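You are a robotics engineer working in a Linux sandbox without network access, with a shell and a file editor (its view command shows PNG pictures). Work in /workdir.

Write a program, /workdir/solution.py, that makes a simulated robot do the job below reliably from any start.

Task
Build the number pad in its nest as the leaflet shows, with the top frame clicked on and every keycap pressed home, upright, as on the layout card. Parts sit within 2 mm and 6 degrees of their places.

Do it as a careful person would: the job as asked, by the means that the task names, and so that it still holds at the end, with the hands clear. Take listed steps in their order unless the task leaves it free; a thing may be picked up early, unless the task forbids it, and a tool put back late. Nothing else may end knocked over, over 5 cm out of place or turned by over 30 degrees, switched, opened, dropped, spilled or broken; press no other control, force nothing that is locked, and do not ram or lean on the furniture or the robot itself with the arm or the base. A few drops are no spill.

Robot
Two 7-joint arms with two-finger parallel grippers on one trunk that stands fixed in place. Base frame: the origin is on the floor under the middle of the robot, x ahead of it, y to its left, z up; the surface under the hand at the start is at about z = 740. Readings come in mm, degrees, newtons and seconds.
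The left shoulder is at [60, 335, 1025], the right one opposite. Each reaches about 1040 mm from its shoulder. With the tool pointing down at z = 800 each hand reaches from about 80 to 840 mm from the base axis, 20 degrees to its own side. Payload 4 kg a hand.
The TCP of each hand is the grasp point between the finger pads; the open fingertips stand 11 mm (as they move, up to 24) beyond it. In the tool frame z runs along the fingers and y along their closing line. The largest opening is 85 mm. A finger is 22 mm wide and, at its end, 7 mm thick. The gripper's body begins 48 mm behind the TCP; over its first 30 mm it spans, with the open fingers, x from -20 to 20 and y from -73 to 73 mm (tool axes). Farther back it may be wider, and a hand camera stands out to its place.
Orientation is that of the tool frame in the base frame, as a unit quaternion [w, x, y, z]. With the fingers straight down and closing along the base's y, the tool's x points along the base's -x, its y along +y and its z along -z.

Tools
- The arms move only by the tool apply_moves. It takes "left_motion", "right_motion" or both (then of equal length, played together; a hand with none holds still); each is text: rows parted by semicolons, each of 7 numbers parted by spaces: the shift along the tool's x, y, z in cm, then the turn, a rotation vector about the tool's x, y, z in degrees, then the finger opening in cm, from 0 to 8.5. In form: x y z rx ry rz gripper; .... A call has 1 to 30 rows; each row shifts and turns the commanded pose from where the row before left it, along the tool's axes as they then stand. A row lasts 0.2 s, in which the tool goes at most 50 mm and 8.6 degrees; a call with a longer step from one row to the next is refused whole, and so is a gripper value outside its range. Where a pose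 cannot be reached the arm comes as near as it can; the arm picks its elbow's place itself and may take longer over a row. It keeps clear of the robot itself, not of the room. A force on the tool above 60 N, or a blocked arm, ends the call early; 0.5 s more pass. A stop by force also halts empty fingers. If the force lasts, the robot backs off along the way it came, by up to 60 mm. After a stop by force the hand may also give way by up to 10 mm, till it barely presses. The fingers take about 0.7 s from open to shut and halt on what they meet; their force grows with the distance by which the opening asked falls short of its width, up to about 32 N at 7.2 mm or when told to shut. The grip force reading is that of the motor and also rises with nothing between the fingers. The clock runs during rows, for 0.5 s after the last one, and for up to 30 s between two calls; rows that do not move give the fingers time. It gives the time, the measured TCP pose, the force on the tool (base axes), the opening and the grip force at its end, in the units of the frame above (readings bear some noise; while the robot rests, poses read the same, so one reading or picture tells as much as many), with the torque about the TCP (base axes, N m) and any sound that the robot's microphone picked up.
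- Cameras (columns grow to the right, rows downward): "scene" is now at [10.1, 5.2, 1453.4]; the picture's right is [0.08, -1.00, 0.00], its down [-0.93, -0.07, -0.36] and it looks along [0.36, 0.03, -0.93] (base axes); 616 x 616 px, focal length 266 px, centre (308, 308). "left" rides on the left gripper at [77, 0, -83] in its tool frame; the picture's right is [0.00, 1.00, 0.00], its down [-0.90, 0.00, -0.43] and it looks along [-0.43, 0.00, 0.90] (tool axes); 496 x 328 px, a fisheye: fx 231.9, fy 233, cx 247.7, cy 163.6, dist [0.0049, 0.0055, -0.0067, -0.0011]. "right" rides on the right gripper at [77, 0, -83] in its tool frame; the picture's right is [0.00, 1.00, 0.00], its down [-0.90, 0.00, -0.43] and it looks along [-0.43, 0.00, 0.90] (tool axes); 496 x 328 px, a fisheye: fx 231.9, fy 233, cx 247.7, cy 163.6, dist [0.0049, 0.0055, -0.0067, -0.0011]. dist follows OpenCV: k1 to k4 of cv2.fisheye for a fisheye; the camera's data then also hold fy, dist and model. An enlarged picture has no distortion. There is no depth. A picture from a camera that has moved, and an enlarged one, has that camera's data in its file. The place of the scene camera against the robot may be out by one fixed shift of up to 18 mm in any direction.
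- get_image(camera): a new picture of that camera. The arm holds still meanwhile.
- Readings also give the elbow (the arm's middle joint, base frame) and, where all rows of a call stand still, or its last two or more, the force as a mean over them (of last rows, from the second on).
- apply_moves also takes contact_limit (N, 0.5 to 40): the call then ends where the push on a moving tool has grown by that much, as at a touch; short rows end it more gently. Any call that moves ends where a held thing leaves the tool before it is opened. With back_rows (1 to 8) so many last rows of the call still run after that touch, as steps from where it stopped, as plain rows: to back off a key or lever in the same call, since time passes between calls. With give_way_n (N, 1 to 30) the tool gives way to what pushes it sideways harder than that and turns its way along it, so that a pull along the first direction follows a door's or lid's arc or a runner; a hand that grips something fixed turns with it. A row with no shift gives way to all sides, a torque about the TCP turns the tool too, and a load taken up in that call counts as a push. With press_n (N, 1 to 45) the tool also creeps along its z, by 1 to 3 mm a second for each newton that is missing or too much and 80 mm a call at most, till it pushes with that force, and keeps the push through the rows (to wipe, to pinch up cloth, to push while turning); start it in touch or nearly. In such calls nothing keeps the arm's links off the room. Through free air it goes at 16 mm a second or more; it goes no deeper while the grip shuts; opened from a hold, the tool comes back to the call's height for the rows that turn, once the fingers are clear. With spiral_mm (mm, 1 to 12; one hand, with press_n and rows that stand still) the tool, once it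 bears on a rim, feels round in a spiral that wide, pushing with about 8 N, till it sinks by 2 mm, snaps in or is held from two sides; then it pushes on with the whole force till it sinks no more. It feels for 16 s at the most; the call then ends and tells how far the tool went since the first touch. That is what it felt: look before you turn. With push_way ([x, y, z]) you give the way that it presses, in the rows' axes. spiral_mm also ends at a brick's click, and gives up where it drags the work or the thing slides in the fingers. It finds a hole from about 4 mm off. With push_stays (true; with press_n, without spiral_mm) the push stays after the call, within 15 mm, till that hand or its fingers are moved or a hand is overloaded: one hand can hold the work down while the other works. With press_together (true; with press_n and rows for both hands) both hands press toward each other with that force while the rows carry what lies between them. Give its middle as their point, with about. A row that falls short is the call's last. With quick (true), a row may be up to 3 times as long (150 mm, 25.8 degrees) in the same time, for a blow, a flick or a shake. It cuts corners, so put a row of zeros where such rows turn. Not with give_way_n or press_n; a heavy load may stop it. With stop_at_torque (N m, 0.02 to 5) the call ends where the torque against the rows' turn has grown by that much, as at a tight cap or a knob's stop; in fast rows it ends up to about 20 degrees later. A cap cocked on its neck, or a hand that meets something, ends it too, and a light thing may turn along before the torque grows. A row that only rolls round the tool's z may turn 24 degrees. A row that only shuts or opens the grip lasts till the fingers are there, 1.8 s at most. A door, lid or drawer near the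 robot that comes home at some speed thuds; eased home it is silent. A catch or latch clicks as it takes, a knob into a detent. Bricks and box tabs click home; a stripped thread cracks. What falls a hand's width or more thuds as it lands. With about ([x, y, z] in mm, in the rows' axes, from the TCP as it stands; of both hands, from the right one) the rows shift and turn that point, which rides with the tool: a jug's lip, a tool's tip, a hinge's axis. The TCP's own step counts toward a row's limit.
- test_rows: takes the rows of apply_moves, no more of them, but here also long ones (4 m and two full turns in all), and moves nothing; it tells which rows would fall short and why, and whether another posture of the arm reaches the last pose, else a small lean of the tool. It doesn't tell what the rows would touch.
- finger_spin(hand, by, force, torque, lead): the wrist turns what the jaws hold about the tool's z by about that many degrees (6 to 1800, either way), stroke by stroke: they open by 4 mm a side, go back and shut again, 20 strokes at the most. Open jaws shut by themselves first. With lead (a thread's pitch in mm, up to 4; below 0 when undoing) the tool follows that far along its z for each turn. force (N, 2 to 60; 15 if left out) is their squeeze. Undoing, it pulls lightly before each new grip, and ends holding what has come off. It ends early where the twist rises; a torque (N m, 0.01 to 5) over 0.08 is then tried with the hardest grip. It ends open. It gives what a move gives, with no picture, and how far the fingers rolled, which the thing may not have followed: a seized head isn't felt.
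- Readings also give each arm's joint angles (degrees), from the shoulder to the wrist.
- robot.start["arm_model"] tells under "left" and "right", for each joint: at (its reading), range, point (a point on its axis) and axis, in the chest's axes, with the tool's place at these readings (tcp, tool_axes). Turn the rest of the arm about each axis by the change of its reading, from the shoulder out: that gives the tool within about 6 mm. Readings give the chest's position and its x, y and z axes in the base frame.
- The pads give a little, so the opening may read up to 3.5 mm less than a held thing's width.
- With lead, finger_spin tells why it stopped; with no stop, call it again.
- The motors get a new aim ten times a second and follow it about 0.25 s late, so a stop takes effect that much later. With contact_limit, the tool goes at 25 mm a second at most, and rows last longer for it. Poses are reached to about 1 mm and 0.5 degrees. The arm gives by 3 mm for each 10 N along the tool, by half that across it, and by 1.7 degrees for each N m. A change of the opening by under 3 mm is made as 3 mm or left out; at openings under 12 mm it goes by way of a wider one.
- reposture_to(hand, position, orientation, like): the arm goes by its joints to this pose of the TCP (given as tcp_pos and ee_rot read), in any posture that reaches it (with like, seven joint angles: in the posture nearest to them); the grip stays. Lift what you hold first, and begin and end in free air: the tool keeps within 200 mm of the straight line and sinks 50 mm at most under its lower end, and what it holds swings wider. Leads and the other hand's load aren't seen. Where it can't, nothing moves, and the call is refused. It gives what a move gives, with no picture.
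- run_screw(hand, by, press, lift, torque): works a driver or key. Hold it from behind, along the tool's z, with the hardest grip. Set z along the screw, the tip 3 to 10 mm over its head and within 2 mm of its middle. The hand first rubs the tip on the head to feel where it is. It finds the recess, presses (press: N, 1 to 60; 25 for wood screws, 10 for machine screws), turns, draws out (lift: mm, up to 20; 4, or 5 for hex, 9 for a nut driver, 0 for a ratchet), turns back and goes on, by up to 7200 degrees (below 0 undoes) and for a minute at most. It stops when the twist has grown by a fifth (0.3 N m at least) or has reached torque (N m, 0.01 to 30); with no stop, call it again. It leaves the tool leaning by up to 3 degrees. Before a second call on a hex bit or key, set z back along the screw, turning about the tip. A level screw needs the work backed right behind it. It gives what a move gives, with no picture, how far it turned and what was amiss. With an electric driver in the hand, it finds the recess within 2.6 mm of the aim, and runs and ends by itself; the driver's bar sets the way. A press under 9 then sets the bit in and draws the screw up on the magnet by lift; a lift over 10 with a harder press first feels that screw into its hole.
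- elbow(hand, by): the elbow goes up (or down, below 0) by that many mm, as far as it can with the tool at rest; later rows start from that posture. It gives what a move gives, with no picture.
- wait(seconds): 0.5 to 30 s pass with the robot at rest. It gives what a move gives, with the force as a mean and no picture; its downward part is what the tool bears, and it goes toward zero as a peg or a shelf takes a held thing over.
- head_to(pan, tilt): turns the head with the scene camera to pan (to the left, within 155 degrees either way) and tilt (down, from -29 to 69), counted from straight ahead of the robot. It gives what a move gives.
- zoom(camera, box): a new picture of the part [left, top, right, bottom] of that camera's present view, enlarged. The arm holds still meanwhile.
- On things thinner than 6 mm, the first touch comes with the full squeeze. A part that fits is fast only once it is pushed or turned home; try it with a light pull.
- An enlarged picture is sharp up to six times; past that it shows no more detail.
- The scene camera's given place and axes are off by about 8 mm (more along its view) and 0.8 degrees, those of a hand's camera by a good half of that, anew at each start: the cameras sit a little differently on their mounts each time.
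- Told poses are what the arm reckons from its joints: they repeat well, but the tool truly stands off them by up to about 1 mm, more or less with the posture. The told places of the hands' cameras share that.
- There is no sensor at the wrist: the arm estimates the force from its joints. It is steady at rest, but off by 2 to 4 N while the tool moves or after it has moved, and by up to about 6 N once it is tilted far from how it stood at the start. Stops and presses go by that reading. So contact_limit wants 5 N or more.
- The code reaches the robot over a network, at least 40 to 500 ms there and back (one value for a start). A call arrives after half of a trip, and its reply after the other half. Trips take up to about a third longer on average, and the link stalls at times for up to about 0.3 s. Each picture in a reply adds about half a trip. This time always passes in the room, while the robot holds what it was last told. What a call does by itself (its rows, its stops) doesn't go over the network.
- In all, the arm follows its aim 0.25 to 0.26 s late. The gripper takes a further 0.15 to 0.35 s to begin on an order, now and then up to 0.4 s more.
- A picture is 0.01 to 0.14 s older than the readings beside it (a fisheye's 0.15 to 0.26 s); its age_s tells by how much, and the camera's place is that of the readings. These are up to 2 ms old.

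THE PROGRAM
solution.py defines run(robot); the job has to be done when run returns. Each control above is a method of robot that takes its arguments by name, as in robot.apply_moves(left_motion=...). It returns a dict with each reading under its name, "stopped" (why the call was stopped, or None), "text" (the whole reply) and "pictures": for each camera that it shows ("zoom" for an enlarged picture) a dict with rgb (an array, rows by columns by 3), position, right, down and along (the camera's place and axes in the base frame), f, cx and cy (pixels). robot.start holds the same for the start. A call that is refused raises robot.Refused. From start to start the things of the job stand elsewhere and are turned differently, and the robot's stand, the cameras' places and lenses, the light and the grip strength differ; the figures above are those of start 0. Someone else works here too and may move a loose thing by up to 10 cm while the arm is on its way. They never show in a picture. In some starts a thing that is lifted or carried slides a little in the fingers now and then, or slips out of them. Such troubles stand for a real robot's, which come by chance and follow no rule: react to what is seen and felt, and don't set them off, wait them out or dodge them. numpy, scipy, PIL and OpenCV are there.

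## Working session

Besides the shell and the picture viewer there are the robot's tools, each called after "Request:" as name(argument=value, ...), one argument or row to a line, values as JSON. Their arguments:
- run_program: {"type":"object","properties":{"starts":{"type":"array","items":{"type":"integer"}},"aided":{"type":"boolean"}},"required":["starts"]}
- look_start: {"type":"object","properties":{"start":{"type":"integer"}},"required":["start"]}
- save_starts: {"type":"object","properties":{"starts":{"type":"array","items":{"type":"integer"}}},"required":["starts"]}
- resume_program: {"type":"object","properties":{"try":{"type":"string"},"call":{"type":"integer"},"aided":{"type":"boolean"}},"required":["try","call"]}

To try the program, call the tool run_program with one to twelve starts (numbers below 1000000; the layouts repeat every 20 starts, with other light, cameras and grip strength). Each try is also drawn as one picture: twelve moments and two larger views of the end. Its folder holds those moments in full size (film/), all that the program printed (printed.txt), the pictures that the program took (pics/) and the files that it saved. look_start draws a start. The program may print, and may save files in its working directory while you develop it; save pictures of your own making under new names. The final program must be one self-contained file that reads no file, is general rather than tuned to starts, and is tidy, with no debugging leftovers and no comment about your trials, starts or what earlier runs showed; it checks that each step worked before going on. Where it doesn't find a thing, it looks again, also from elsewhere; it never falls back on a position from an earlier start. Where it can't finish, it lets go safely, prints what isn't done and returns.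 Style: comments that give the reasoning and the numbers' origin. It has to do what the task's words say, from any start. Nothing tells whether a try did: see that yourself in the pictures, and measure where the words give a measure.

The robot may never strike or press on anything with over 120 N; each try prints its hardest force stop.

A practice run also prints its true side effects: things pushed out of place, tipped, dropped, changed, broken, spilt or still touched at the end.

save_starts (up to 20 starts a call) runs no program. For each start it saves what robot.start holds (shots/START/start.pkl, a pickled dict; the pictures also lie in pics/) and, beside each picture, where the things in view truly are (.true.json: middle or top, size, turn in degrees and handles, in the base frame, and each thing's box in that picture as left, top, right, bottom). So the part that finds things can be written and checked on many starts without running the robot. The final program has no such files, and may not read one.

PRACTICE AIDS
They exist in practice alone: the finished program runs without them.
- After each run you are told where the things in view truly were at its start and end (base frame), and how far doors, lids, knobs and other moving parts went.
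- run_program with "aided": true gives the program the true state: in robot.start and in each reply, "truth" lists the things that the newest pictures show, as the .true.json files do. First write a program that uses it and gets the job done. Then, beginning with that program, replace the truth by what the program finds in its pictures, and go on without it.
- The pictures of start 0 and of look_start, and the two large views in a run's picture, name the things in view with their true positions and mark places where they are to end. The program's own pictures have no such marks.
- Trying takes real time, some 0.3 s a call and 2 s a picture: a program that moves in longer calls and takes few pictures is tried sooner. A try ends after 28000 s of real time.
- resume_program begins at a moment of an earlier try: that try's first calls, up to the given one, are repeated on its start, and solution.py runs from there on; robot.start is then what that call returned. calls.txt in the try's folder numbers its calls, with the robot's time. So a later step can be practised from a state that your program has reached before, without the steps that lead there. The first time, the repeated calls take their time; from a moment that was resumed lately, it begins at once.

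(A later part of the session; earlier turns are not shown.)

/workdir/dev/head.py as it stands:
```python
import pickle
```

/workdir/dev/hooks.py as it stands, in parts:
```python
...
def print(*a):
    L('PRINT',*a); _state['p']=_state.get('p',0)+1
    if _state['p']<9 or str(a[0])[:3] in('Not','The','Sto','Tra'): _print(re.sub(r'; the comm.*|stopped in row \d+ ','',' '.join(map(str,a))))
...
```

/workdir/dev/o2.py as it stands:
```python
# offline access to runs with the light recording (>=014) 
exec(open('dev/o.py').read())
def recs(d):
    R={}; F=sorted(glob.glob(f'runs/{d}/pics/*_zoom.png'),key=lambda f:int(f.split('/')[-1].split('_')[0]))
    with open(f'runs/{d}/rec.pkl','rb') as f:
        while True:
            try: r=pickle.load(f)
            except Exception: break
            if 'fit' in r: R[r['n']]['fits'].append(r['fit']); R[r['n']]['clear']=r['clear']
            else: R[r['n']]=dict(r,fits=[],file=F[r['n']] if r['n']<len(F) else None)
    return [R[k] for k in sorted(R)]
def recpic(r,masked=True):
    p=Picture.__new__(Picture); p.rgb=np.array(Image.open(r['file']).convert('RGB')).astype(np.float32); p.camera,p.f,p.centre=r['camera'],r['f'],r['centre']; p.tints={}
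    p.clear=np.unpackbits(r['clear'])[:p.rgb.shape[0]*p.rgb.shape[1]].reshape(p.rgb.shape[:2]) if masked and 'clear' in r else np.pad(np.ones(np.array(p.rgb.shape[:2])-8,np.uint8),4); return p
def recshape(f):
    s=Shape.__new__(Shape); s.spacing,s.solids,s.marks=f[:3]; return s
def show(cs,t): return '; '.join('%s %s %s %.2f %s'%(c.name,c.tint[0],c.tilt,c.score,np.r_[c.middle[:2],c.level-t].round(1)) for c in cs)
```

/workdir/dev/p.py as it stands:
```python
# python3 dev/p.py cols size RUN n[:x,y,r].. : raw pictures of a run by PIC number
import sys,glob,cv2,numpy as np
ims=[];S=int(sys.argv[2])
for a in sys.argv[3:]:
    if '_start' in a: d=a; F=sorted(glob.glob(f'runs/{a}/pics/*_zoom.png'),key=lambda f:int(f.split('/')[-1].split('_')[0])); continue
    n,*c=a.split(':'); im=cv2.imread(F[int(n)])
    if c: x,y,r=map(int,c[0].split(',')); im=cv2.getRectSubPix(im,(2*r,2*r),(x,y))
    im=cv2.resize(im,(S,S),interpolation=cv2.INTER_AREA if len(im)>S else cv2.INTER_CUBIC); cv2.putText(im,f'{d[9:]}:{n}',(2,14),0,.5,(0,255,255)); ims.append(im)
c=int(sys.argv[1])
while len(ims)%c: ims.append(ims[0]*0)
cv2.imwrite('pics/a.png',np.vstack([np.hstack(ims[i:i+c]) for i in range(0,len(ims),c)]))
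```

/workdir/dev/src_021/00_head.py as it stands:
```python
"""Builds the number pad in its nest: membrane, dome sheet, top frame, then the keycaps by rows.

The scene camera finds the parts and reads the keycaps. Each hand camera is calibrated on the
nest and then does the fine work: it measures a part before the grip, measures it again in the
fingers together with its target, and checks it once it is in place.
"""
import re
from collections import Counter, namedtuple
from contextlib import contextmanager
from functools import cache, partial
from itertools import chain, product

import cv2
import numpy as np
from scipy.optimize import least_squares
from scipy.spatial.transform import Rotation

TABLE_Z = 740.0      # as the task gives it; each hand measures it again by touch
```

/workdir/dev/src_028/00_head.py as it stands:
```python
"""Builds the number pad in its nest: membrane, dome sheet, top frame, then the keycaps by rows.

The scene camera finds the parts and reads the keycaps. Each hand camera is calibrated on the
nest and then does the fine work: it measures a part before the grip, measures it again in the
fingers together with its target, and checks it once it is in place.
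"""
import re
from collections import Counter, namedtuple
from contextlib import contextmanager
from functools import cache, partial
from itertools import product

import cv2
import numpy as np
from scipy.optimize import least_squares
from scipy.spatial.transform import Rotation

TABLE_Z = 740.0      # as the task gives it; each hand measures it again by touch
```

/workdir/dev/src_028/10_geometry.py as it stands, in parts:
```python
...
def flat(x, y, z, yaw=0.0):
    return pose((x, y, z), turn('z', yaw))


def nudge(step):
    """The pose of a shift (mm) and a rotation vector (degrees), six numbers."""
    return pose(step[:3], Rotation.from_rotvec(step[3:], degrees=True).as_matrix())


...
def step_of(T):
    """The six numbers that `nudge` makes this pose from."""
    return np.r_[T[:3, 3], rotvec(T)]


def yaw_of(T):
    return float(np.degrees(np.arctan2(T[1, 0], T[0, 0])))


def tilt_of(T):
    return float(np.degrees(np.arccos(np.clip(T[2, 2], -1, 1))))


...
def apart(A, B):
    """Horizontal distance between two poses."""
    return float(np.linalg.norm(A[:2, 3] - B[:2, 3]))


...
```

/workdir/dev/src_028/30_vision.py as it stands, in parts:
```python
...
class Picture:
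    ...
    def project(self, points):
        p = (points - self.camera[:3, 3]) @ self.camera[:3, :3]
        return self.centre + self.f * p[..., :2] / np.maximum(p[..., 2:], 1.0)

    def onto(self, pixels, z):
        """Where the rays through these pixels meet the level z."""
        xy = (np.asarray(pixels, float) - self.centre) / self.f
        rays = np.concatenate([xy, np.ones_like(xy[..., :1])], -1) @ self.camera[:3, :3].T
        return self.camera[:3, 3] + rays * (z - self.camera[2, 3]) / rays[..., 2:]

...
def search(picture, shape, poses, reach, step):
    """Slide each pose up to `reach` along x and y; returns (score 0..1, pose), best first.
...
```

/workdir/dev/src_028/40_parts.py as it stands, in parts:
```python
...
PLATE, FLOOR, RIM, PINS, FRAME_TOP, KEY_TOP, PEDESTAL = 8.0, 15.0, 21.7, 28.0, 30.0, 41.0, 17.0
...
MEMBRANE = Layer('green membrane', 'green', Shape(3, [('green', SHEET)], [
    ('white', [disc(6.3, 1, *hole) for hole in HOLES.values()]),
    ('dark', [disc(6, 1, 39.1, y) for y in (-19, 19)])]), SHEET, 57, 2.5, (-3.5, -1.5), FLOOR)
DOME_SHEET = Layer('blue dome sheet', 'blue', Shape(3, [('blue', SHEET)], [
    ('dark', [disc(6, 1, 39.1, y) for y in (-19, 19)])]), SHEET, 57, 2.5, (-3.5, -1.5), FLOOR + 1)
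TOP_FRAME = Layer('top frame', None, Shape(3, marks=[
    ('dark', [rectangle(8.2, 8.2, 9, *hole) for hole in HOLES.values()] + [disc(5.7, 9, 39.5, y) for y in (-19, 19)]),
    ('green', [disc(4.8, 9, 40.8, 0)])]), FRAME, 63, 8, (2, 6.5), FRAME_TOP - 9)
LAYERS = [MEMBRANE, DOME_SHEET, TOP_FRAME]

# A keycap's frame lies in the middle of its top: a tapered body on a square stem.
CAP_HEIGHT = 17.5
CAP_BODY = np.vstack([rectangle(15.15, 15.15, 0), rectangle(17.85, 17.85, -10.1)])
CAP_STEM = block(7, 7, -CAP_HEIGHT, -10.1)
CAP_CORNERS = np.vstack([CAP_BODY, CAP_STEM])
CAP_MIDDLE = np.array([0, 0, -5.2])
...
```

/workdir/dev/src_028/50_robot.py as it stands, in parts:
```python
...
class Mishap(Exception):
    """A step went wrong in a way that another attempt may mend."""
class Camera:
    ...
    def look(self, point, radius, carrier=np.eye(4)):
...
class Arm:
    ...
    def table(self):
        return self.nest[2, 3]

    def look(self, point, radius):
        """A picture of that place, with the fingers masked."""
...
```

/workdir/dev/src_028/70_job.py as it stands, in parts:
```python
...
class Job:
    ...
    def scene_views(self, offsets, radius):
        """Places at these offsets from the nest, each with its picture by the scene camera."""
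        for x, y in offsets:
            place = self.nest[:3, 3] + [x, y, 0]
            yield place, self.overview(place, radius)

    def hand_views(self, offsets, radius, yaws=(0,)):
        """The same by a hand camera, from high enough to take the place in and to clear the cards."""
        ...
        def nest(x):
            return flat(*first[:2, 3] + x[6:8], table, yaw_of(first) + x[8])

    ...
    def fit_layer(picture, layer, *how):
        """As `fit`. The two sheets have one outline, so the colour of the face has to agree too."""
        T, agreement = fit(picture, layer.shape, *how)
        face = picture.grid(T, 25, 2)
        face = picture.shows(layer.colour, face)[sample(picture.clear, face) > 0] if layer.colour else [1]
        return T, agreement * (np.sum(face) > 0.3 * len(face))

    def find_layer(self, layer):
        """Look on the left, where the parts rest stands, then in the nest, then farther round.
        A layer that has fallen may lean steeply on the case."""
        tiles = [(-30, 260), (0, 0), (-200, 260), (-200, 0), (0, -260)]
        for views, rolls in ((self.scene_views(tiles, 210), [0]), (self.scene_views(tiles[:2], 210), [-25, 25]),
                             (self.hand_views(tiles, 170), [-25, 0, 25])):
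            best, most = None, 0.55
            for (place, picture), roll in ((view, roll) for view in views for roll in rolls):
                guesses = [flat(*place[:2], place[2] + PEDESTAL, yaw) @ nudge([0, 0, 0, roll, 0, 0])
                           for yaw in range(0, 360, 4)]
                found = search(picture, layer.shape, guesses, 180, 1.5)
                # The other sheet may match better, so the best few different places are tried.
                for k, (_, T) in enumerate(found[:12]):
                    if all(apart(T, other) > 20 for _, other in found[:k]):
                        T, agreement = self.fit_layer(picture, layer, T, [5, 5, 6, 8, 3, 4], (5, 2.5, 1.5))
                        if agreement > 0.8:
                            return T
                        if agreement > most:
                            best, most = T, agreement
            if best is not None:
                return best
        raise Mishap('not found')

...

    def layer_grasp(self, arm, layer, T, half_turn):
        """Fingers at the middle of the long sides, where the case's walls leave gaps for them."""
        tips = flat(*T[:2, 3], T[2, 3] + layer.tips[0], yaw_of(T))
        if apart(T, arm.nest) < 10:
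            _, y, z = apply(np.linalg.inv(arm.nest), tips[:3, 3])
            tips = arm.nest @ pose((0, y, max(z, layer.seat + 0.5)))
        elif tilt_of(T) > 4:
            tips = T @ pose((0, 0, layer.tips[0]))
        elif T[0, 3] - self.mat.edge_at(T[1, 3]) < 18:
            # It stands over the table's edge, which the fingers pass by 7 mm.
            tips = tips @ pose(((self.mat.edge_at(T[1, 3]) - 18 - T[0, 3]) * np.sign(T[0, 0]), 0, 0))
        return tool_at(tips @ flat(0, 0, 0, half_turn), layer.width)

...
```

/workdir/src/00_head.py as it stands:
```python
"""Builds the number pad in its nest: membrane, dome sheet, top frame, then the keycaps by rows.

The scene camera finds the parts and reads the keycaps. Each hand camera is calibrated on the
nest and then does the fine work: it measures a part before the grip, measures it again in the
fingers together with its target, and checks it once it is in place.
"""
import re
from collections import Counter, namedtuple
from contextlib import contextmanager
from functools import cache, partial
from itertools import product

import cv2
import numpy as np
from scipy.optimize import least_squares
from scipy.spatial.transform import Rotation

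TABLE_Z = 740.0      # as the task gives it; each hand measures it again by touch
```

View /workdir/pics/a.png

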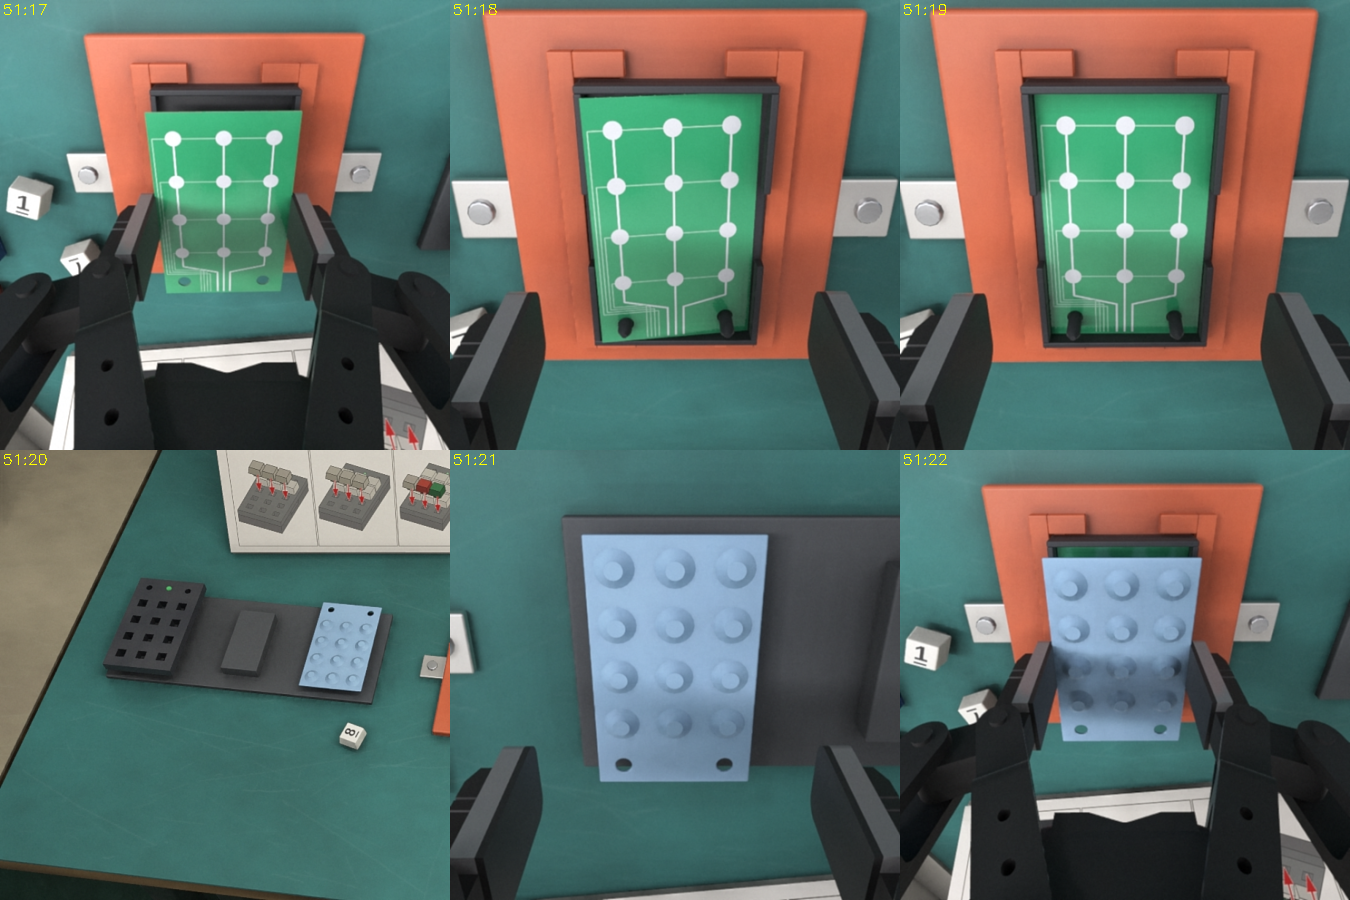

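```bash
cd /workdir && cat dev/o.py | head -40; cat dev/w.py; ls runs | tail -50 | tr '\n' ' '; df -h /workdir | tail -1; nproc
```

```text
import glob,sys,time,json
from PIL import Image
for _f in ['dev/head.py']+sorted(glob.glob('src/*.py')): exec(open(_f).read())
np.set_printoptions(precision=2,suppress=True,linewidth=200)
S10=(10,15,16,18,19,8,5,1)
def data(s): return pickle.load(open(f'runs/010_start{s}/data.pkl','rb'))
def overlay(p,items,crop=None,size=None):
    k=3; im=cv2.resize(p.rgb.astype(np.uint8),None,fx=k,fy=k,interpolation=cv2.INTER_CUBIC)
    im[cv2.resize(p.clear,None,fx=k,fy=k)==0]//=2
    for shape,T in items:
        for tint,pts,px,n in shape.edges(p,T):
            for q,nn in zip(px,n):
                a=(q+.5)*k-.5; cv2.circle(im,tuple(np.round(a).astype(int).tolist()),2,(255,255,0),-1); cv2.line(im,tuple(np.round(a).astype(int).tolist()),tuple(np.round(a+nn*6).astype(int).tolist()),(255,0,255),1)
    if crop is not None:
        c=((p.project(crop[0])+.5)*k).astype(int); h=int(crop[1]*p.scale(crop[0])*k); im=cv2.getRectSubPix(im,(2*h,2*h),tuple(map(float,c)))
    return im if size is None else cv2.resize(im,(size,size),interpolation=cv2.INTER_AREA)
def sheet(ims,cols,out='pics/a.png'):
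    ims=list(ims)
    while len(ims)%cols: ims.append(ims[0]*0)
    Image.fromarray(np.vstack([np.hstack(ims[i:i+cols]) for i in range(0,len(ims),cols)]).astype(np.uint8)).save(out)
def six(T): return np.r_[T[:3,3],rotvec(T)]
from scipy.optimize import least_squares, minimize
PL=Shape(4,[('red',block(139.2,119.2,0,8))])
def solve_cam(views,table):
    corners=rectangle(140,120,8)
    def miss(x):
        N=flat(*(views[0][1][:2,3]+x[6:8]),table,yaw_of(views[0][1])+x[8])
        return np.r_[np.ravel([apply(tool@nudge(x[:6])@np.linalg.inv(tool)@seen,corners)-apply(N,corners) for tool,seen in views])/0.7, x[:6]/[5,5,5,.5,.5,.5]]
    r=least_squares(miss,np.zeros(9)); x=r.x
    return nudge(x[:6]),flat(*(views[0][1][:2,3]+x[6:8]),table,yaw_of(views[0][1])+x[8]),x,r.fun[:-6]*.7
def calib(d):
    out={}
    for h in('left','right'):
        views=[]
        for sh in d['shots']:
            if sh['tag']=='nest' and sh['cam']==h:
                p=Picture(sh['pic']); c=sh['truth']['bottom case']['centre']
                best=[]
                for dz in(-8,0,8):
                    sc,T=search(p,PL,[flat(c[0],c[1],740+dz,a) for a in(-3,0,3)],20,1.5)[0]; best.append((sc,T))
# python3 dev/w.py cols size RUN n|who.. [-cRADIUS]: pictures with fitted overlays (light recording)
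exec(open('dev/o2.py').read())
args=sys.argv[3:]; ims=[]; crop=[float(a[2:]) for a in args if a.startswith('-c')]
for a in args:
    if a.startswith('-'): continue
    if '_start' in a: R=recs(a); d=a; continue
    for r in ([R[int(a)]] if a.isdigit() else [r for r in R if a in r['who']]):
        im=overlay(recpic(r),[(recshape(f),f[3]) for f in r['fits']],(np.array(r['point'],float),crop[0]) if crop else None,int(sys.argv[2]))
        cv2.putText(im,f"{d[9:]}:{r['n']} {r['who'][:14]}",(2,12),0,.45,(255,255,0)); ims.append(im)
sheet(ims,int(sys.argv[1]))
015_start58 015_start59 016_start44 016_start45 016_start48 016_start56 017_start36 017_start48 017_start56 018_start42 018_start49 018_start52 018_start53 018_start54 018_start57 019_start52 019_start53 019_start54 019_start57 020_start42 020_start49 020_start52 020_start54 021_start42 021_start53 021_start54 021_start57 022_start42 022_start57 023_start48 023_start57 024_start49 024_start53 024_start54 025_start42 025_start53 025_start54 025_start57 026_start48 026_start57 027_start42 027_start53 027_start54 027_start57 028_start41 028_start43 028_start47 028_start50 028_start51 028_start60 /dev/vda        252G  5.2G   76G   7% /
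2
```

```bash
cd /workdir && python3 - <<'P'
p='src/70_job.py'; s=open(p).read()
a=s.index("    def find_layer(self, layer):"); b=s.index("    def layer_grasp(self")
s=s[:a]+'''    def measure_layer(self, picture, layer, near, table):
        """The best account of the layer, either way round, close to the pose `near`; and its agreement."""
        pixel, accounts = picture.project(near[:3, 3]), []
        for rests in LAYER_RESTS:
            for half_turn in (0, 180):
                guesses = [flat(*picture.onto(pixel, table + level), yaw_of(near) + half_turn + a)
                           @ nudge([0, 0, 0, roll, pitch, 0]) for level, roll, pitch in rests for a in range(-12, 13, 4)]
                accounts += [self.fit_layer(picture, layer, guess, [3, 3, 3, 5, 5, 3], (4, 2, 1, 0.6))
                             for _, guess in search(picture, layer.shape, guesses, 26, 1.2)[:1 + len(rests) // 20]]
            T, agreement = max(accounts, key=lambda account: account[1])
            if agreement > 0.85:
                break
        return T, agreement

    def find_layer(self, layer):
        """Look on the left, where the parts rest stands, then in the nest, then farther round."""
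        tiles = [(-30, 260), (0, 0), (-200, 260), (-200, 0), (0, -260)]
        for views in (self.scene_views(tiles, 210), self.hand_views(tiles, 170)):
            hints = []
            for place, picture in views:
                guesses = [flat(*place[:2], place[2] + PEDESTAL, yaw) for yaw in range(0, 360, 4)]
                found = search(picture, layer.shape, guesses, 180, 1.5)
                # The other sheet may match better, so the best few different places are tried.
                for k, (_, T) in enumerate(found[:12]):
                    if all(apart(T, other) > 20 for _, other in found[:k]):
                        T, agreement = self.fit_layer(picture, layer, T, [5, 5, 6, 8, 3, 4], (5, 2.5, 1.5))
                        if agreement > 0.8:
                            return T
                        hints.append((agreement, picture, T))
            # It doesn't lie flat, then. The likeliest places are tried with it leaning.
            accounts = [self.measure_layer(picture, layer, T, self.nest[2, 3])
                        for _, picture, T in sorted(hints, key=lambda hint: -hint[0])[:3]]
            T, agreement = max(accounts, key=lambda account: account[1], default=(None, 0))
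            if agreement > 0.6:
                return T
        raise Mishap('not found')

    def view_layer(self, arm, layer, near):
        T, agreement = self.measure_layer(arm.look(near[:3, 3], 75), layer, near, arm.table)
        if agreement < 0.55:
            raise Mishap('not where it was')
        return T

'''+s[b:]
open(p,'w').write(s)
p='src/40_parts.py'; s=open(p).read()
s=s.replace("""LAYERS = [MEMBRANE, DOME_SHEET, TOP_FRAME]
""","""LAYERS = [MEMBRANE, DOME_SHEET, TOP_FRAME]
# How a layer may lie, as (level, roll, pitch): mostly flat and as high as the pedestals and the case's
# floor; else flat at another level; else it leans on something, with no corner far under the table.
LAYER_RESTS = [[(PEDESTAL, 0, 0)], [(level, 0, 0) for level in (24, 8, 0)],
               [(level, roll, pitch) for level in (PEDESTAL, 26, 8) for roll in (-26, -12, 0, 12, 26)
                for pitch in range(-24, 25, 6) if 0.5 * abs(roll) + 0.8 * abs(pitch) < level + 6]]
""")
open(p,'w').write(s)
P
cat > dev/a30.py <<'P'
# new layer measurement on recorded view_layer pictures
exec(open('dev/o2.py').read())
print([len(r) for r in LAYER_RESTS])
J=Job.__new__(Job); ims=[]
for d in sys.argv[1:]:
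    seen=[]
    for r in recs(d):
        if not r['who'].startswith('view_layer') or not r['fits']: continue
        layer=[l for l in LAYERS if l.name not in r['done']][0]
        old=max(r['fits'],key=lambda f:f[5]); table=r['nest'][0][2,3]
        if old[5]>0.85 and tilt_of(old[3])<2 and abs(old[3][2,3]-table-17)<3 : continue
        if any(np.abs(old[3]-o).max()<1.5 for o in seen): continue
        seen.append(old[3])
        near=flat(*r['point'],yaw_of(r['fits'][0][4])); p=recpic(r); t=time.time()
        T,a=J.measure_layer(p,layer,near,table)
        print(d[4:],r['n'],layer.name[:5],'old %.2f'%old[5],step_of(old[3]).round(),'new %.2f'%a,step_of(T).round(),'%.0fs'%(time.time()-t),flush=True)
P
(timeout 560 python3 dev/a30.py 028_start43 028_start50 028_start51 027_start42 027_start53 > /tmp/a.txt &  timeout 560 python3 dev/a30.py 027_start54 027_start57 025_start42 025_start53 025_start54 025_start57 > /tmp/b.txt; wait); cat /tmp/a.txt /tmp/b.txt
```

```text
[1, 3, 87]
start43 16 green old 0.27 [502. -25. 772.   0.   2.   1.] new 0.00 [505. -28. 756.   2.  -2.   1.] 2s
start43 29 green old 0.43 [546. 144. 759. -16. -19.  97.] new 0.49 [551. 110. 759.  18. -16. -81.] 2s
start43 85 green old 0.43 [548. 129. 758.  18. -15. -80.] new 0.48 [551. 110. 759.  18. -16. -81.] 2s
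start43 128 green old 0.45 [529. 141. 751. -15. -18.  98.] new 0.45 [529. 141. 751. -15. -18.  98.] 2s
start43 156 green old 0.44 [530. 140. 753. -17. -17.  97.] new 0.44 [547. 144. 759. -16. -19.  97.] 2s
start50 25 top f old 0.87 [443.  30. 764.  -7.  -0. 179.] new 0.87 [444.  30. 764.  -8.  -0. 179.] 0s
start50 27 top f old 0.95 [ 444.   25.  761.    0.    0. -180.] new 0.95 [ 444.   25.  761.    0.    0. -180.] 0s
start50 29 top f old 0.99 [459.  24. 762.   0.   0.  -0.] new 0.99 [459.  24. 762.   0.   0.  -0.] 0s
start51 18 green old 0.88 [511.  75. 758.  -6.  -0.   1.] new 0.88 [511.  75. 758.  -6.  -0.   1.] 0s
start51 23 blue  old 0.90 [511.  75. 754.  -0.   0.  -0.] new 0.90 [511.  75. 754.  -0.   0.  -0.] 0s
start51 27 top f old 1.00 [511.  75. 763.  -0.  -0.  -0.] new 1.00 [511.  75. 763.  -0.  -0.  -0.] 0s
start42 17 green old 0.29 [454. -75. 772.   0.   2.  -0.] new 0.00 [454. -74. 769.   2.   8.   1.] 2s
start42 23 green old 0.89 [485.  89. 754.   3. -19.  20.] new 0.89 [485.  89. 754.   3. -19.  20.] 0s
start42 28 blue  old 0.91 [461. -74. 753.  -0.   0.  -0.] new 0.00 [458. -74. 754.   0.  -3.  -0.] 1s
start42 30 blue  old 1.00 [521.  59. 749.  23.   3.  15.] new 1.00 [521.  59. 749.  23.   3.  15.] 1s
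start42 32 blue  old 1.00 [465.  41. 741.   1.  -3.  13.] new 1.00 [465.  41. 741.   1.  -3.  13.] 0s
start42 34 blue  old 1.00 [457.  40. 738.   0.   0.  12.] new 1.00 [457.  40. 738.   0.  -0.  12.] 0s
start42 36 blue  old 1.00 [405.  58. 738.   0.   0.   9.] new 1.00 [405.  58. 738.   0.   0.   9.] 0s
start42 40 blue  old 1.00 [245.  51. 739.  -0.   0.  -1.] new 1.00 [245.  51. 739.  -0.   0.  -1.] 0s
start42 42 blue  old 1.00 [462. -75. 760.   0.  -7.  -0.] new 1.00 [462. -75. 760.   0.  -7.  -0.] 0s
start42 46 top f old 0.24 [443. -72. 748.  -1.  -0.  -0.] new 0.26 [454. -70. 771.   2.  -0. 180.] 2s
start42 52 top f old 0.66 [454. 146. 753.  -7. -13. 107.] new 0.66 [454. 146. 753.  -7. -13. 107.] 2s
start42 54 top f old 0.98 [427. 182. 752.   3. -13.  27.] new 0.98 [427. 182. 752.   3. -13.  27.] 0s
start42 56 top f old 0.97 [460. -75. 763.  -0.  -0.  -0.] new 0.97 [460. -75. 763.  -0.  -0.  -0.] 0s
start53 17 green old 0.30 [505. -26. 772.   4.   1. 179.] new 0.00 [516. -29. 757.  -3.  -1. 180.] 2s
start53 25 green old 0.86 [531. 115. 752.   2. -15.  19.] new 0.86 [531. 115. 752.   2. -15.  19.] 0s
start53 30 blue  old 0.69 [512. -25. 754.  -0.   1.  -0.] new 0.00 [510. -24. 755.   0.  -2.  -0.] 1s
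start53 38 blue  old 0.91 [527.  15. 757. -27.  -0.  -0.] new 0.92 [527.  15. 757. -27.  -0.  -0.] 1s
start53 46 blue  old 0.94 [509.  17. 757. -30.  -1.  -2.] new 0.94 [509.  17. 757. -30.  -0.  -2.] 1s
start53 52 blue  old 0.91 [451.  29. 752. -19.  -2. -14.] new 0.94 [451.  29. 752. -20.  -2. -14.] 1s
start53 63 blue  old 0.98 [448.  30. 751. -21.  -1.  -5.] new 0.98 [447.  30. 751. -21.  -1.  -5.] 1s
start53 76 blue  old 0.98 [402.  28. 744.  -0.  -5.   6.] new 0.98 [402.  28. 744.  -0.  -5.   6.] 0s
start53 78 blue  old 1.00 [512. -24. 761.   0.  -8.  -0.] new 1.00 [513. -24. 761.   0.  -8.  -0.] 0s
start53 82 top f old 0.26 [509. -38. 748.  27.  -1.  -0.] new 0.24 [509. -38. 748.  27.  -1.  -0.] 2s
start53 88 top f old 1.00 [499. 202. 753.   5. -11.  15.] new 1.00 [499. 202. 753.   5. -11.  15.] 0s
start53 90 top f old 0.95 [511. -25. 762.  -0.  -0.  -0.] new 0.95 [511. -25. 763.  -0.  -0.  -0.] 0s
[1, 3, 87]
start54 16 green old 0.90 [462. -13. 764.   7.  -6.   0.] new 0.90 [462. -13. 764.   7.  -6.   0.] 0s
start54 21 blue  old 0.88 [462. -24. 752.  -0.  -1.  -1.] new 0.00 [459. -24. 754.  -1.  -4.  -1.] 1s
start54 23 blue  old 1.00 [464.  90. 742.   5.  -0.  -4.] new 1.00 [464.  90. 742.   5.  -0.  -4.] 0s
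start54 29 blue  old 1.00 [407.  93. 742.   5.  -0.  -4.] new 1.00 [407.  93. 742.   5.  -0.  -4.] 0s
start54 35 blue  old 1.00 [349.  95. 740.   0.  -0.  -5.] new 1.00 [349.  95. 740.   0.  -0.  -5.] 0s
start54 39 blue  old 1.00 [246.  96. 739.   0.   0.  -1.] new 1.00 [246.  96. 739.   0.   0.  -1.] 0s
start54 41 blue  old 0.99 [464. -25. 762.   0.  -9.  -1.] new 0.99 [464. -25. 762.   0.  -9.  -1.] 0s
start54 44 blue  old 1.00 [462. -24. 761.   0.  -7.  -0.] new 1.00 [462. -24. 761.  -0.  -7.  -0.] 0s
start54 48 top f old 0.34 [447. -22. 748.  -0.   0. 180.] new 0.21 [ 475.  -16.  756.  -23.    4. -176.] 2s
start54 50 top f old 0.99 [467.  63. 746.  -9.   1. -10.] new 0.98 [467.  63. 746.  -9.   1. -10.] 0s
start54 52 top f old 0.97 [461. -25. 763.   0.  -0.  -0.] new 0.97 [461. -25. 763.   0.  -0.  -0.] 0s
start57 17 green old 0.93 [507.  94. 765.  -0.  -5.   0.] new 0.93 [507.  94. 765.  -0.  -5.   0.] 0s
start57 22 blue  old 0.92 [512.  75. 754.  -0.   1.   0.] new 0.00 [510.  75. 755.  -0.  -2.   0.] 1s
start57 25 blue  old 0.98 [493. 144. 746.  -4.  -0.   0.] new 0.98 [493. 144. 746.  -4.  -0.   0.] 0s
start57 35 blue  old 1.00 [476. 145. 747. -12.  -2.   1.] new 1.00 [476. 145. 747. -12.  -2.   1.] 0s
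start42 18 green old 0.92 [498. 144. 752.  15.   4.  28.] new 0.92 [498. 144. 752.  15.   4.  28.] 0s
start42 20 green old 0.84 [439. 129. 752.  16.   2.  16.] new 0.84 [439. 130. 752.  16.   2.  16.] 2s
start42 26 green old 0.80 [380. 118. 750.  11.  -7.   5.] new 0.80 [380. 118. 750.  11.  -7.   5.] 2s
start42 32 green old 0.77 [339. 118. 750.  11.  -7.  -4.] new 0.77 [339. 118. 750.  11.  -7.  -4.] 2s
start42 38 green old 0.60 [295. 125. 750.  11.  -7. -15.] new 0.60 [295. 125. 750.  10.  -7. -15.] 2s
start42 51 green old 0.73 [249. 143. 748.   6. -15. -27.] new 0.73 [249. 143. 748.   6. -15. -27.] 2s
start53 18 green old 0.93 [544. 196. 753.  16.   4.  31.] new 0.93 [544. 196. 753.  16.   4.  31.] 0s
start53 20 green old 0.85 [487. 181. 752.  16.   2.  14.] new 0.85 [487. 181. 752.  16.   2.  14.] 0s
start53 26 green old 0.81 [430. 172. 752.  14.   0.   6.] new 0.81 [430. 172. 752.  14.   0.   6.] 2s
start53 32 green old 0.70 [428. 195. 752.  13.   0.   4.] new 0.70 [428. 195. 752.  13.   0.   4.] 2s
start53 38 green old 0.70 [425. 225. 752.  14.   0.   3.] new 0.69 [425. 225. 751.  13.  -0.   3.] 2s
start53 44 green old 0.74 [371. 250. 752.  13.  -2. -11.] new 0.74 [371. 250. 752.  13.  -2. -11.] 2s
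start53 50 green old 0.80 [315. 274. 752.  12.  -3. -25.] new 0.80 [315. 274. 752.  12.  -3. -25.] 2s
start53 56 green old 0.75 [326. 297. 751.  12.  -3. -26.] new 0.74 [326. 297. 751.  12.  -3. -26.] 2s
start53 62 green old 0.74 [339. 319. 751.  12.  -3. -26.] new 0.74 [339. 319. 751.  12.  -3. -26.] 2s
start53 68 green old 0.73 [352. 341. 751.  12.  -4. -28.] new 0.73 [352. 341. 751.  12.  -4. -28.] 2s
start53 74 green old 0.74 [356. 346. 751.  12.  -4. -29.] new 0.74 [356. 346. 751.  12.  -4. -29.] 2s
start54 22 green old 0.91 [465. 108. 752.  24.  -2.  -2.] new 0.91 [465. 108. 753.  24.  -1.  -2.] 2s
start54 24 green old 0.93 [404. 104. 749.  19.  -1.  -5.] new 0.93 [405. 104. 749.  19.  -1.  -5.] 0s
start54 26 green old 0.92 [346. 111. 740.   0.  -0.  -7.] new 0.92 [346. 111. 740.   0.  -1.  -7.] 0s
start54 28 green old 0.93 [302. 110. 740.   0.  -0.  24.] new 0.93 [302. 110. 740.   0.  -1.  24.] 0s
start54 30 green old 0.92 [299. 108. 740.   0.  -0.  24.] new 0.92 [299. 108. 740.   0.  -1.  24.] 0s
start54 32 green old 0.92 [298. 107. 740.   0.  -0.  23.] new 0.92 [298. 107. 740.   0.  -0.  23.] 0s
start54 34 green old 0.92 [290. 104. 740.   0.  -0.  21.] new 0.92 [290. 104. 740.   0.  -0.  21.] 0s
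start54 36 green old 0.92 [280. 101. 740.   0.  -0.  17.] new 0.92 [280. 101. 740.   0.  -1.  17.] 0s
start54 40 green old 0.91 [246. 101. 740.   0.  -0.  -0.] new 0.92 [246. 101. 740.   0.  -0.  -0.] 0s
start54 44 blue  old 1.00 [380. 149. 753.  24.  -3. -28.] new 1.00 [380. 149. 753.  24.  -4. -28.] 1s
start54 46 blue  old 1.00 [324. 162. 750.  12.  -7. -12.] new 1.00 [324. 162. 750.  12.  -7. -12.] 0s
start54 48 blue  old 1.00 [270. 185. 749.  13.  -9. -18.] new 1.00 [270. 185. 749.  13.  -9. -18.] 0s
start57 18 green old 0.90 [501. 164. 745. -10.  -1.   5.] new 0.91 [501. 164. 745. -10.  -0.   5.] 0s
start57 28 green old 0.91 [444. 163. 744.  -8.  -1.   6.] new 0.90 [444. 163. 744.  -9.  -1.   6.] 0s
start57 30 green old 0.93 [387. 159. 740.  -0.  -0.   7.] new 0.93 [387. 159. 740.  -0.  -0.   7.] 0s
start57 34 green old 0.93 [291. 160. 740.  -0.  -0.   1.] new 0.93 [291. 160. 740.  -0.  -0.   1.] 0s
start57 46 blue  old 0.88 [502. 104. 763. -29.   0.   0.] new 0.88 [502. 104. 763. -29.   0.   0.] 1s
start57 52 blue  old 0.95 [502. 104. 762. -23.  -1.  -1.] new 0.95 [502. 104. 762. -23.  -0.  -1.] 1s
start57 58 blue  old 0.96 [449. 129. 751. -21.  -2.  -8.] new 0.98 [448. 129. 752. -21.  -1.  -8.] 1s
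start57 69 blue  old 0.99 [391. 129. 739.  -0.   0.   3.] new 0.99 [391. 129. 739.  -0.   0.   3.] 0s
start57 72 blue  old 1.00 [372. 128. 739.  -0.   0.   3.] new 1.00 [372. 128. 739.  -0.   0.   3.] 0s
start57 75 blue  old 0.99 [347. 126. 739.  -0.   0.   5.] new 0.99 [348. 126. 739.  -0.   0.   5.] 0s
start57 80 blue  old 0.99 [297. 126. 739.  -0.   0.   1.] new 0.99 [297. 126. 739.  -0.   0.   1.] 0s
start57 85 blue  old 1.00 [300. 127. 739.  -0.   0.   1.] new 0.97 [300. 127. 740.  -0.   0.   1.] 0s
start57 90 blue  old 1.00 [302. 126. 739.  -0.   0.   1.] new 1.00 [302. 126. 739.  -0.   0.   1.] 0s
```

```bash
cd /workdir && python3 dev/w.py 3 500 028_start50 24 25 26 27 28 29
```

```text
(no output)
```

View /workdir/pics/a.png

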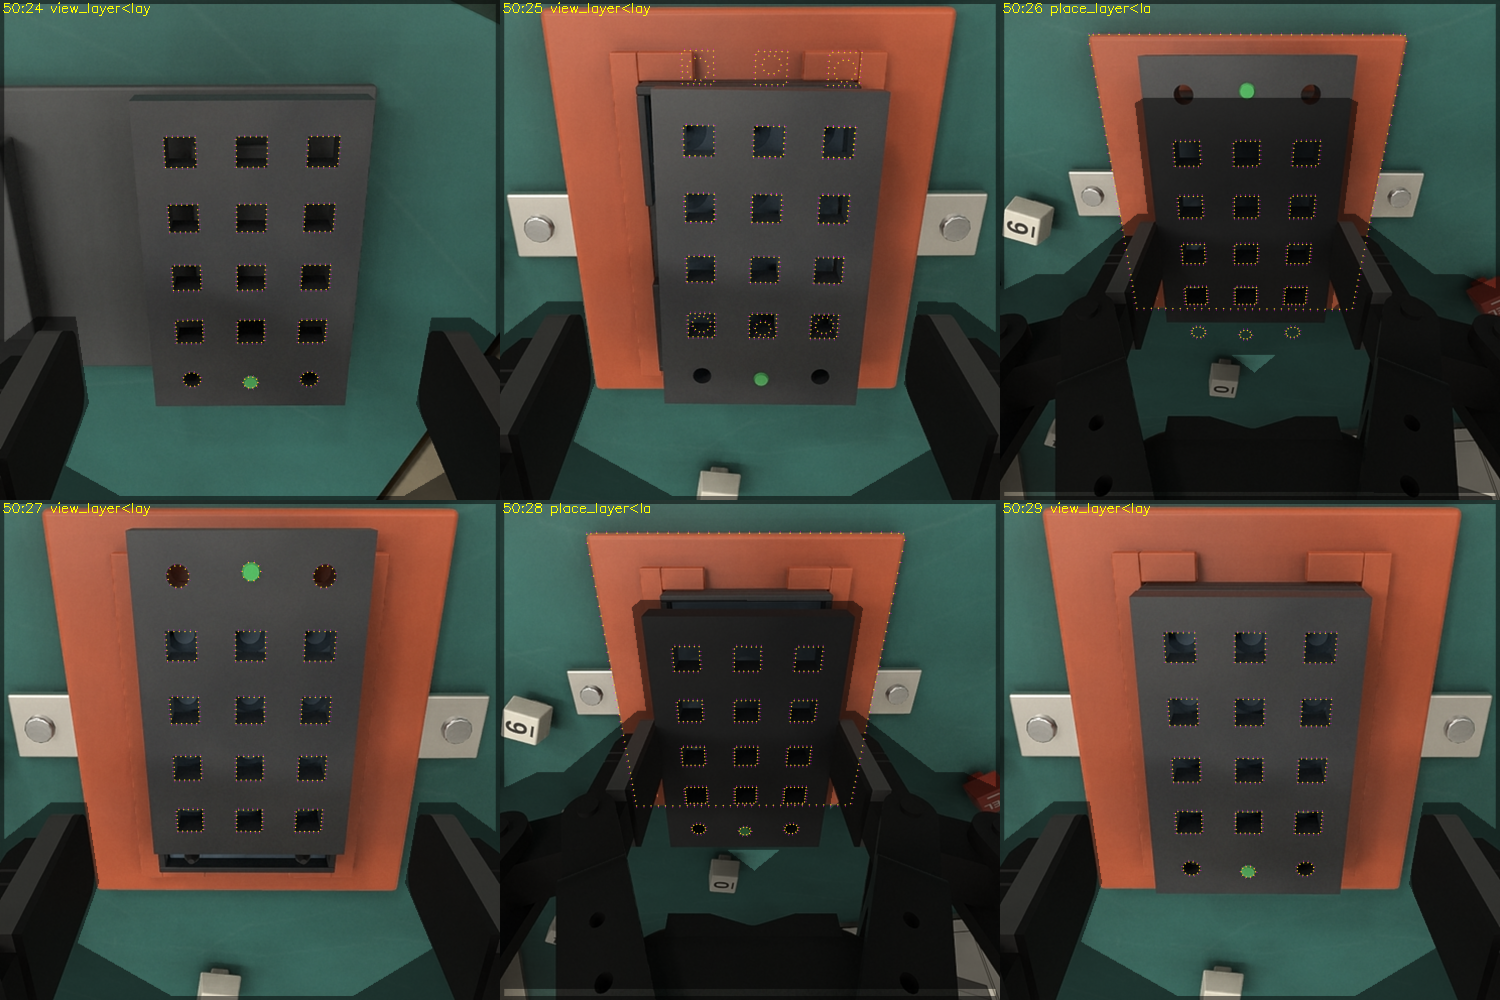

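```bash
cd /workdir && python3 - <<'P'
p='src/70_job.py'; s=open(p).read()
a=s.index("    def measure_layer(self"); b=s.index("    def find_layer(self")
s=s[:a]+'''    def measure_layer(self, picture, layer, near, table):
        """The best account of the layer close to the pose `near`, and its agreement."""
        def best(guesses, count):
            return max((self.fit_layer(picture, layer, T, [3, 3, 3, 5, 5, 3], (4, 2, 1, 0.6))
                        for _, T in search(picture, layer.shape, guesses, 26, 1.2)[:count]), key=itemgetter(1))

        pixel, accounts = picture.project(near[:3, 3]), []
        for rests in LAYER_RESTS:
            guesses = [flat(*picture.onto(pixel, table + level), yaw_of(near) + a) @ nudge([0, 0, 0, roll, pitch, 0])
                       for level, roll, pitch in rests for a in [*range(-12, 13, 4), *range(168, 193, 4)]]
            T, agreement = best(guesses, 1 + len(rests) // 20)
            # Its grid of holes or dots also fits a row off, or turned. With the tilt known, the true way stands out.
            accounts += [(T, agreement), best([T @ flat(0, 0, 0, quarter) for quarter in (0, 90, 180, 270)], 3)]
            T, agreement = max(accounts, key=itemgetter(1))
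            if agreement > 0.85:
                break
        return T, agreement

'''+s[b:]
s=s.replace("sorted(hints, key=lambda hint: -hint[0])[:3]]","sorted(hints, key=itemgetter(0))[-3:]]").replace("max(accounts, key=lambda account: account[1], default=(None, 0))","max(accounts, key=itemgetter(1), default=(None, 0))")
open(p,'w').write(s)
p='src/00_head.py'; s=open(p).read()
s=s.replace("from itertools import product\n","from itertools import product\nfrom operator import itemgetter\n"); open(p,'w').write(s)
P
cat > dev/a31.py <<'P'
# find_layer on recorded scene pictures
exec(open('dev/o2.py').read())
J=Job.__new__(Job)
for d in sys.argv[1:]:
    R=recs(d); groups=[]; last=None
    for k,r in enumerate(R):
        if 'find_layer' in r['who'] and r['cam']=='scene':
            if last!=k-1: groups.append([])
            groups[-1].append(r); last=k
    seen=[]
    for g in groups:
        layer=[l for l in LAYERS if l.name not in g[0]['done']][0]
        old=max([f for r in g for f in r['fits']],key=lambda f:f[5])
        nxt=[r for r in R[g[-1]['n']:] if r['who'].startswith('view_layer')][:1]
        ref=max(nxt[0]['fits'],key=lambda f:f[5]) if nxt and nxt[0]['fits'] else old
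        if len(g)<3 or any(np.abs(ref[3]-o).max()<3 for o in seen): continue
        seen.append(ref[3]); J.nest=g[0]['nest'][0]
        J.scene_views=lambda *a:((r['point'],recpic(r,False)) for r in g[:5]); J.hand_views=lambda *a:[]
        t=time.time()
        try: T=step_of(J.find_layer(layer)).round()
        except Mishap: T=None
        print(d[4:],g[0]['n'],len(g),layer.name[:5],'hand %.2f'%ref[5],step_of(ref[3]).round(),'new',T,'%.0fs'%(time.time()-t),flush=True)
P
(timeout 560 python3 dev/a31.py 028_start43 027_start42 027_start53 027_start54 027_start57 025_start42 025_start53 025_start54 025_start57 > /tmp/a.txt &  timeout 560 python3 dev/a30.py 028_start43 028_start50 028_start51 027_start42 027_start53 027_start54 025_start57 > /tmp/b.txt; wait); cat /tmp/a.txt; awk '{split($0,a,"old "); split(a[2],b," "); split($0,c,"new "); split(c[2],d," "); if (d[1]>0.3 && (b[1]-d[1]>0.02 || d[1]-b[1]>0.02)) print}' /tmp/b.txt; wc -l /tmp/b.txt
```

```text
start43 17 7 green hand 0.43 [546. 144. 759. -16. -19.  97.] new [546. 126. 757.   2. -23.   8.] 9s
start43 74 7 green hand 0.43 [548. 129. 758.  18. -15. -80.] new [546. 126. 757.   2. -23.   8.] 9s
start43 121 7 green hand 0.45 [529. 141. 751. -15. -18.  98.] new [546. 126. 757.   2. -23.   8.] 9s
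start42 18 5 green hand 0.89 [485.  89. 754.   3. -19.  20.] new [484.  89. 757.   4. -20.  20.] 7s
start42 37 3 blue  hand 1.00 [245.  51. 739.  -0.   0.  -1.] new [243.  51. 738.  -1.   1.  -1.] 1s
start42 47 5 top f hand 0.66 [454. 146. 753.  -7. -13. 107.] new [449. 146. 757.   4. -12.  18.] 3s
start53 18 7 green hand 0.86 [531. 115. 752.   2. -15.  19.] new [528. 113. 758.   3. -14.  19.] 3s
start53 31 7 blue  hand 0.91 [527.  15. 757. -27.  -0.  -0.] new None 5s
start53 39 7 blue  hand 0.94 [509.  17. 757. -30.  -1.  -2.] new None 5s
start53 47 5 blue  hand 0.91 [451.  29. 752. -19.  -2. -14.] new [454.  29. 747. -19.  -3. -14.] 5s
start53 56 7 blue  hand 0.98 [448.  30. 751. -21.  -1.  -5.] new None 5s
start53 83 5 top f hand 1.00 [499. 202. 753.   5. -11.  15.] new [497. 200. 757.   4. -11.  15.] 5s
start54 36 3 blue  hand 1.00 [246.  96. 739.   0.   0.  -1.] new [246.  97. 739.  -1.   1.  -1.] 1s
start57 31 4 blue  hand 1.00 [476. 145. 747. -12.  -2.   1.] new [473. 144. 749. -13.  -2.   1.] 1s
start42 21 5 green hand 0.80 [380. 118. 750.  11.  -7.   5.] new [381. 118. 748.  12.  -8.   5.] 9s
start42 27 5 green hand 0.77 [339. 118. 750.  11.  -7.  -4.] new [339. 118. 748.  11.  -8.  -4.] 9s
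start42 33 5 green hand 0.60 [295. 125. 750.  11.  -7. -15.] new [295. 125. 748.  11.  -8. -15.] 8s
start42 39 7 green hand 0.73 [249. 143. 748.   6. -15. -27.] new None 9s
start42 52 7 green hand 0.61 [211. 107. 756.   0.   1. -37.] new None 9s
start53 21 5 green hand 0.81 [430. 172. 752.  14.   0.   6.] new [428. 171. 755.  14.   0.   6.] 9s
start53 27 5 green hand 0.70 [428. 195. 752.  13.   0.   4.] new [425. 193. 756.  13.   0.   4.] 9s
start53 33 5 green hand 0.70 [425. 225. 752.  14.   0.   3.] new [423. 223. 756.  13.  -0.   3.] 8s
start53 39 5 green hand 0.74 [371. 250. 752.  13.  -2. -11.] new [374. 251. 748.  14.  -3. -11.] 9s
start53 45 5 green hand 0.80 [315. 274. 752.  12.  -3. -25.] new [317. 276. 748.  13.  -4. -25.] 9s
start53 51 5 green hand 0.75 [326. 297. 751.  12.  -3. -26.] new [328. 298. 748.  13.  -4. -26.] 9s
start53 57 5 green hand 0.74 [339. 319. 751.  12.  -3. -26.] new [342. 320. 748.  12.  -5. -27.] 9s
start53 63 5 green hand 0.73 [352. 341. 751.  12.  -4. -28.] new [355. 342. 748.  12.  -6. -29.] 9s
start53 69 5 green hand 0.74 [356. 346. 751.  12.  -4. -29.] new [359. 347. 748.  12.  -5. -29.] 9s
start54 16 6 green hand 0.91 [465. 108. 752.  24.  -2.  -2.] new [467. 109. 749.  24.  -2.  -1.] 9s
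start54 37 3 green hand 0.91 [246. 101. 740.   0.  -0.  -0.] new [245. 101. 745.  -1.   1.  -0.] 2s
start54 49 7 blue  hand 0.94 [465. -25. 750.  -0.   1.  -1.] new None 5s
start57 31 3 green hand 0.93 [291. 160. 740.  -0.  -0.   1.] new [287. 157. 746.  -1.   1.   1.] 2s
start57 39 7 blue  hand 0.88 [502. 104. 763. -29.   0.   0.] new [505. 105. 757. -29.  -1.  -0.] 5s
start57 53 5 blue  hand 0.96 [449. 129. 751. -21.  -2.  -8.] new [449. 129. 748. -21.  -2.  -8.] 5s
start57 76 4 blue  hand 0.99 [297. 126. 739.  -0.   0.   1.] new [294. 124. 740.  -1.   1.   1.] 1s
start57 86 4 blue  hand 1.00 [302. 126. 739.  -0.   0.   1.] new [299. 124. 740.  -1.   1.   1.] 1s
start43 29 green old 0.43 [546. 144. 759. -16. -19.  97.] new 0.94 [547. 127. 758.   1. -22.   8.] 0s
start43 85 green old 0.43 [548. 129. 758.  18. -15. -80.] new 0.94 [547. 126. 758.   1. -22.   8.] 0s
start43 128 green old 0.45 [529. 141. 751. -15. -18.  98.] new 0.95 [547. 127. 758.   1. -22.   8.] 0s
start43 156 green old 0.44 [530. 140. 753. -17. -17.  97.] new 0.94 [548. 126. 758.   1. -22.   8.] 0s
start50 25 top f old 0.87 [443.  30. 764.  -7.  -0. 179.] new 0.98 [458.  30. 765.   0.  -4.  -1.] 0s
start42 52 top f old 0.66 [454. 146. 753.  -7. -13. 107.] new 0.99 [452. 148. 752.   4. -13.  18.] 0s
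start53 30 blue  old 0.69 [512. -25. 754.  -0.   1.  -0.] new 0.39 [491.  -5. 757.  -0.   1.  89.] 1s
start53 52 blue  old 0.91 [451.  29. 752. -19.  -2. -14.] new 0.94 [451.  29. 752. -20.  -2. -14.] 1s
start53 82 top f old 0.26 [509. -38. 748.  27.  -1.  -0.] new 0.38 [477. -23. 751.   3.  -0. 180.] 2s
start54 48 top f old 0.34 [447. -22. 748.  -0.   0. 180.] new 0.37 [429. -22. 747.  -2.   2. 179.] 2s
start57 58 blue  old 0.96 [449. 129. 751. -21.  -2.  -8.] new 0.98 [448. 129. 752. -21.  -1.  -8.] 1s
61 /tmp/b.txt
```

```bash
cd /workdir && python3 dev/p.py 3 500 027_start53 31 32 38 56 57 63; dev/lay.sh 027_start53 | grep -A9 "#31s"
```

```text
   #31s 0.40 [507, 315, 756, 0, -1, -149]
   #32s 0.61 [511, -24, 754, 0, 0, 0]
   #33s 0.41 [327, 355, 757, 1, 0, 0]
   #34s 0.54 [497, -6, 749, -1, -1, 89]
   #35s 0.48 [471, -206, 759, 1, 4, 89]
   #36s 0.42 [506, 293, 755, -14, -16, 118]
   #37s 0.99 [529, 15, 755, -27, -1, 0]
   #38r 0.91 [527, 15, 757, -27, 0, 0]
172.8 r lower<pick_layer [528.0, 24.9, 776.7] -0 68.8/0N F 2 1 2 TOUCH
173.9 r set_grip<pick_la [527.7, 25.3, 776.5] -0 68.8/0N F 2 1 3 
```

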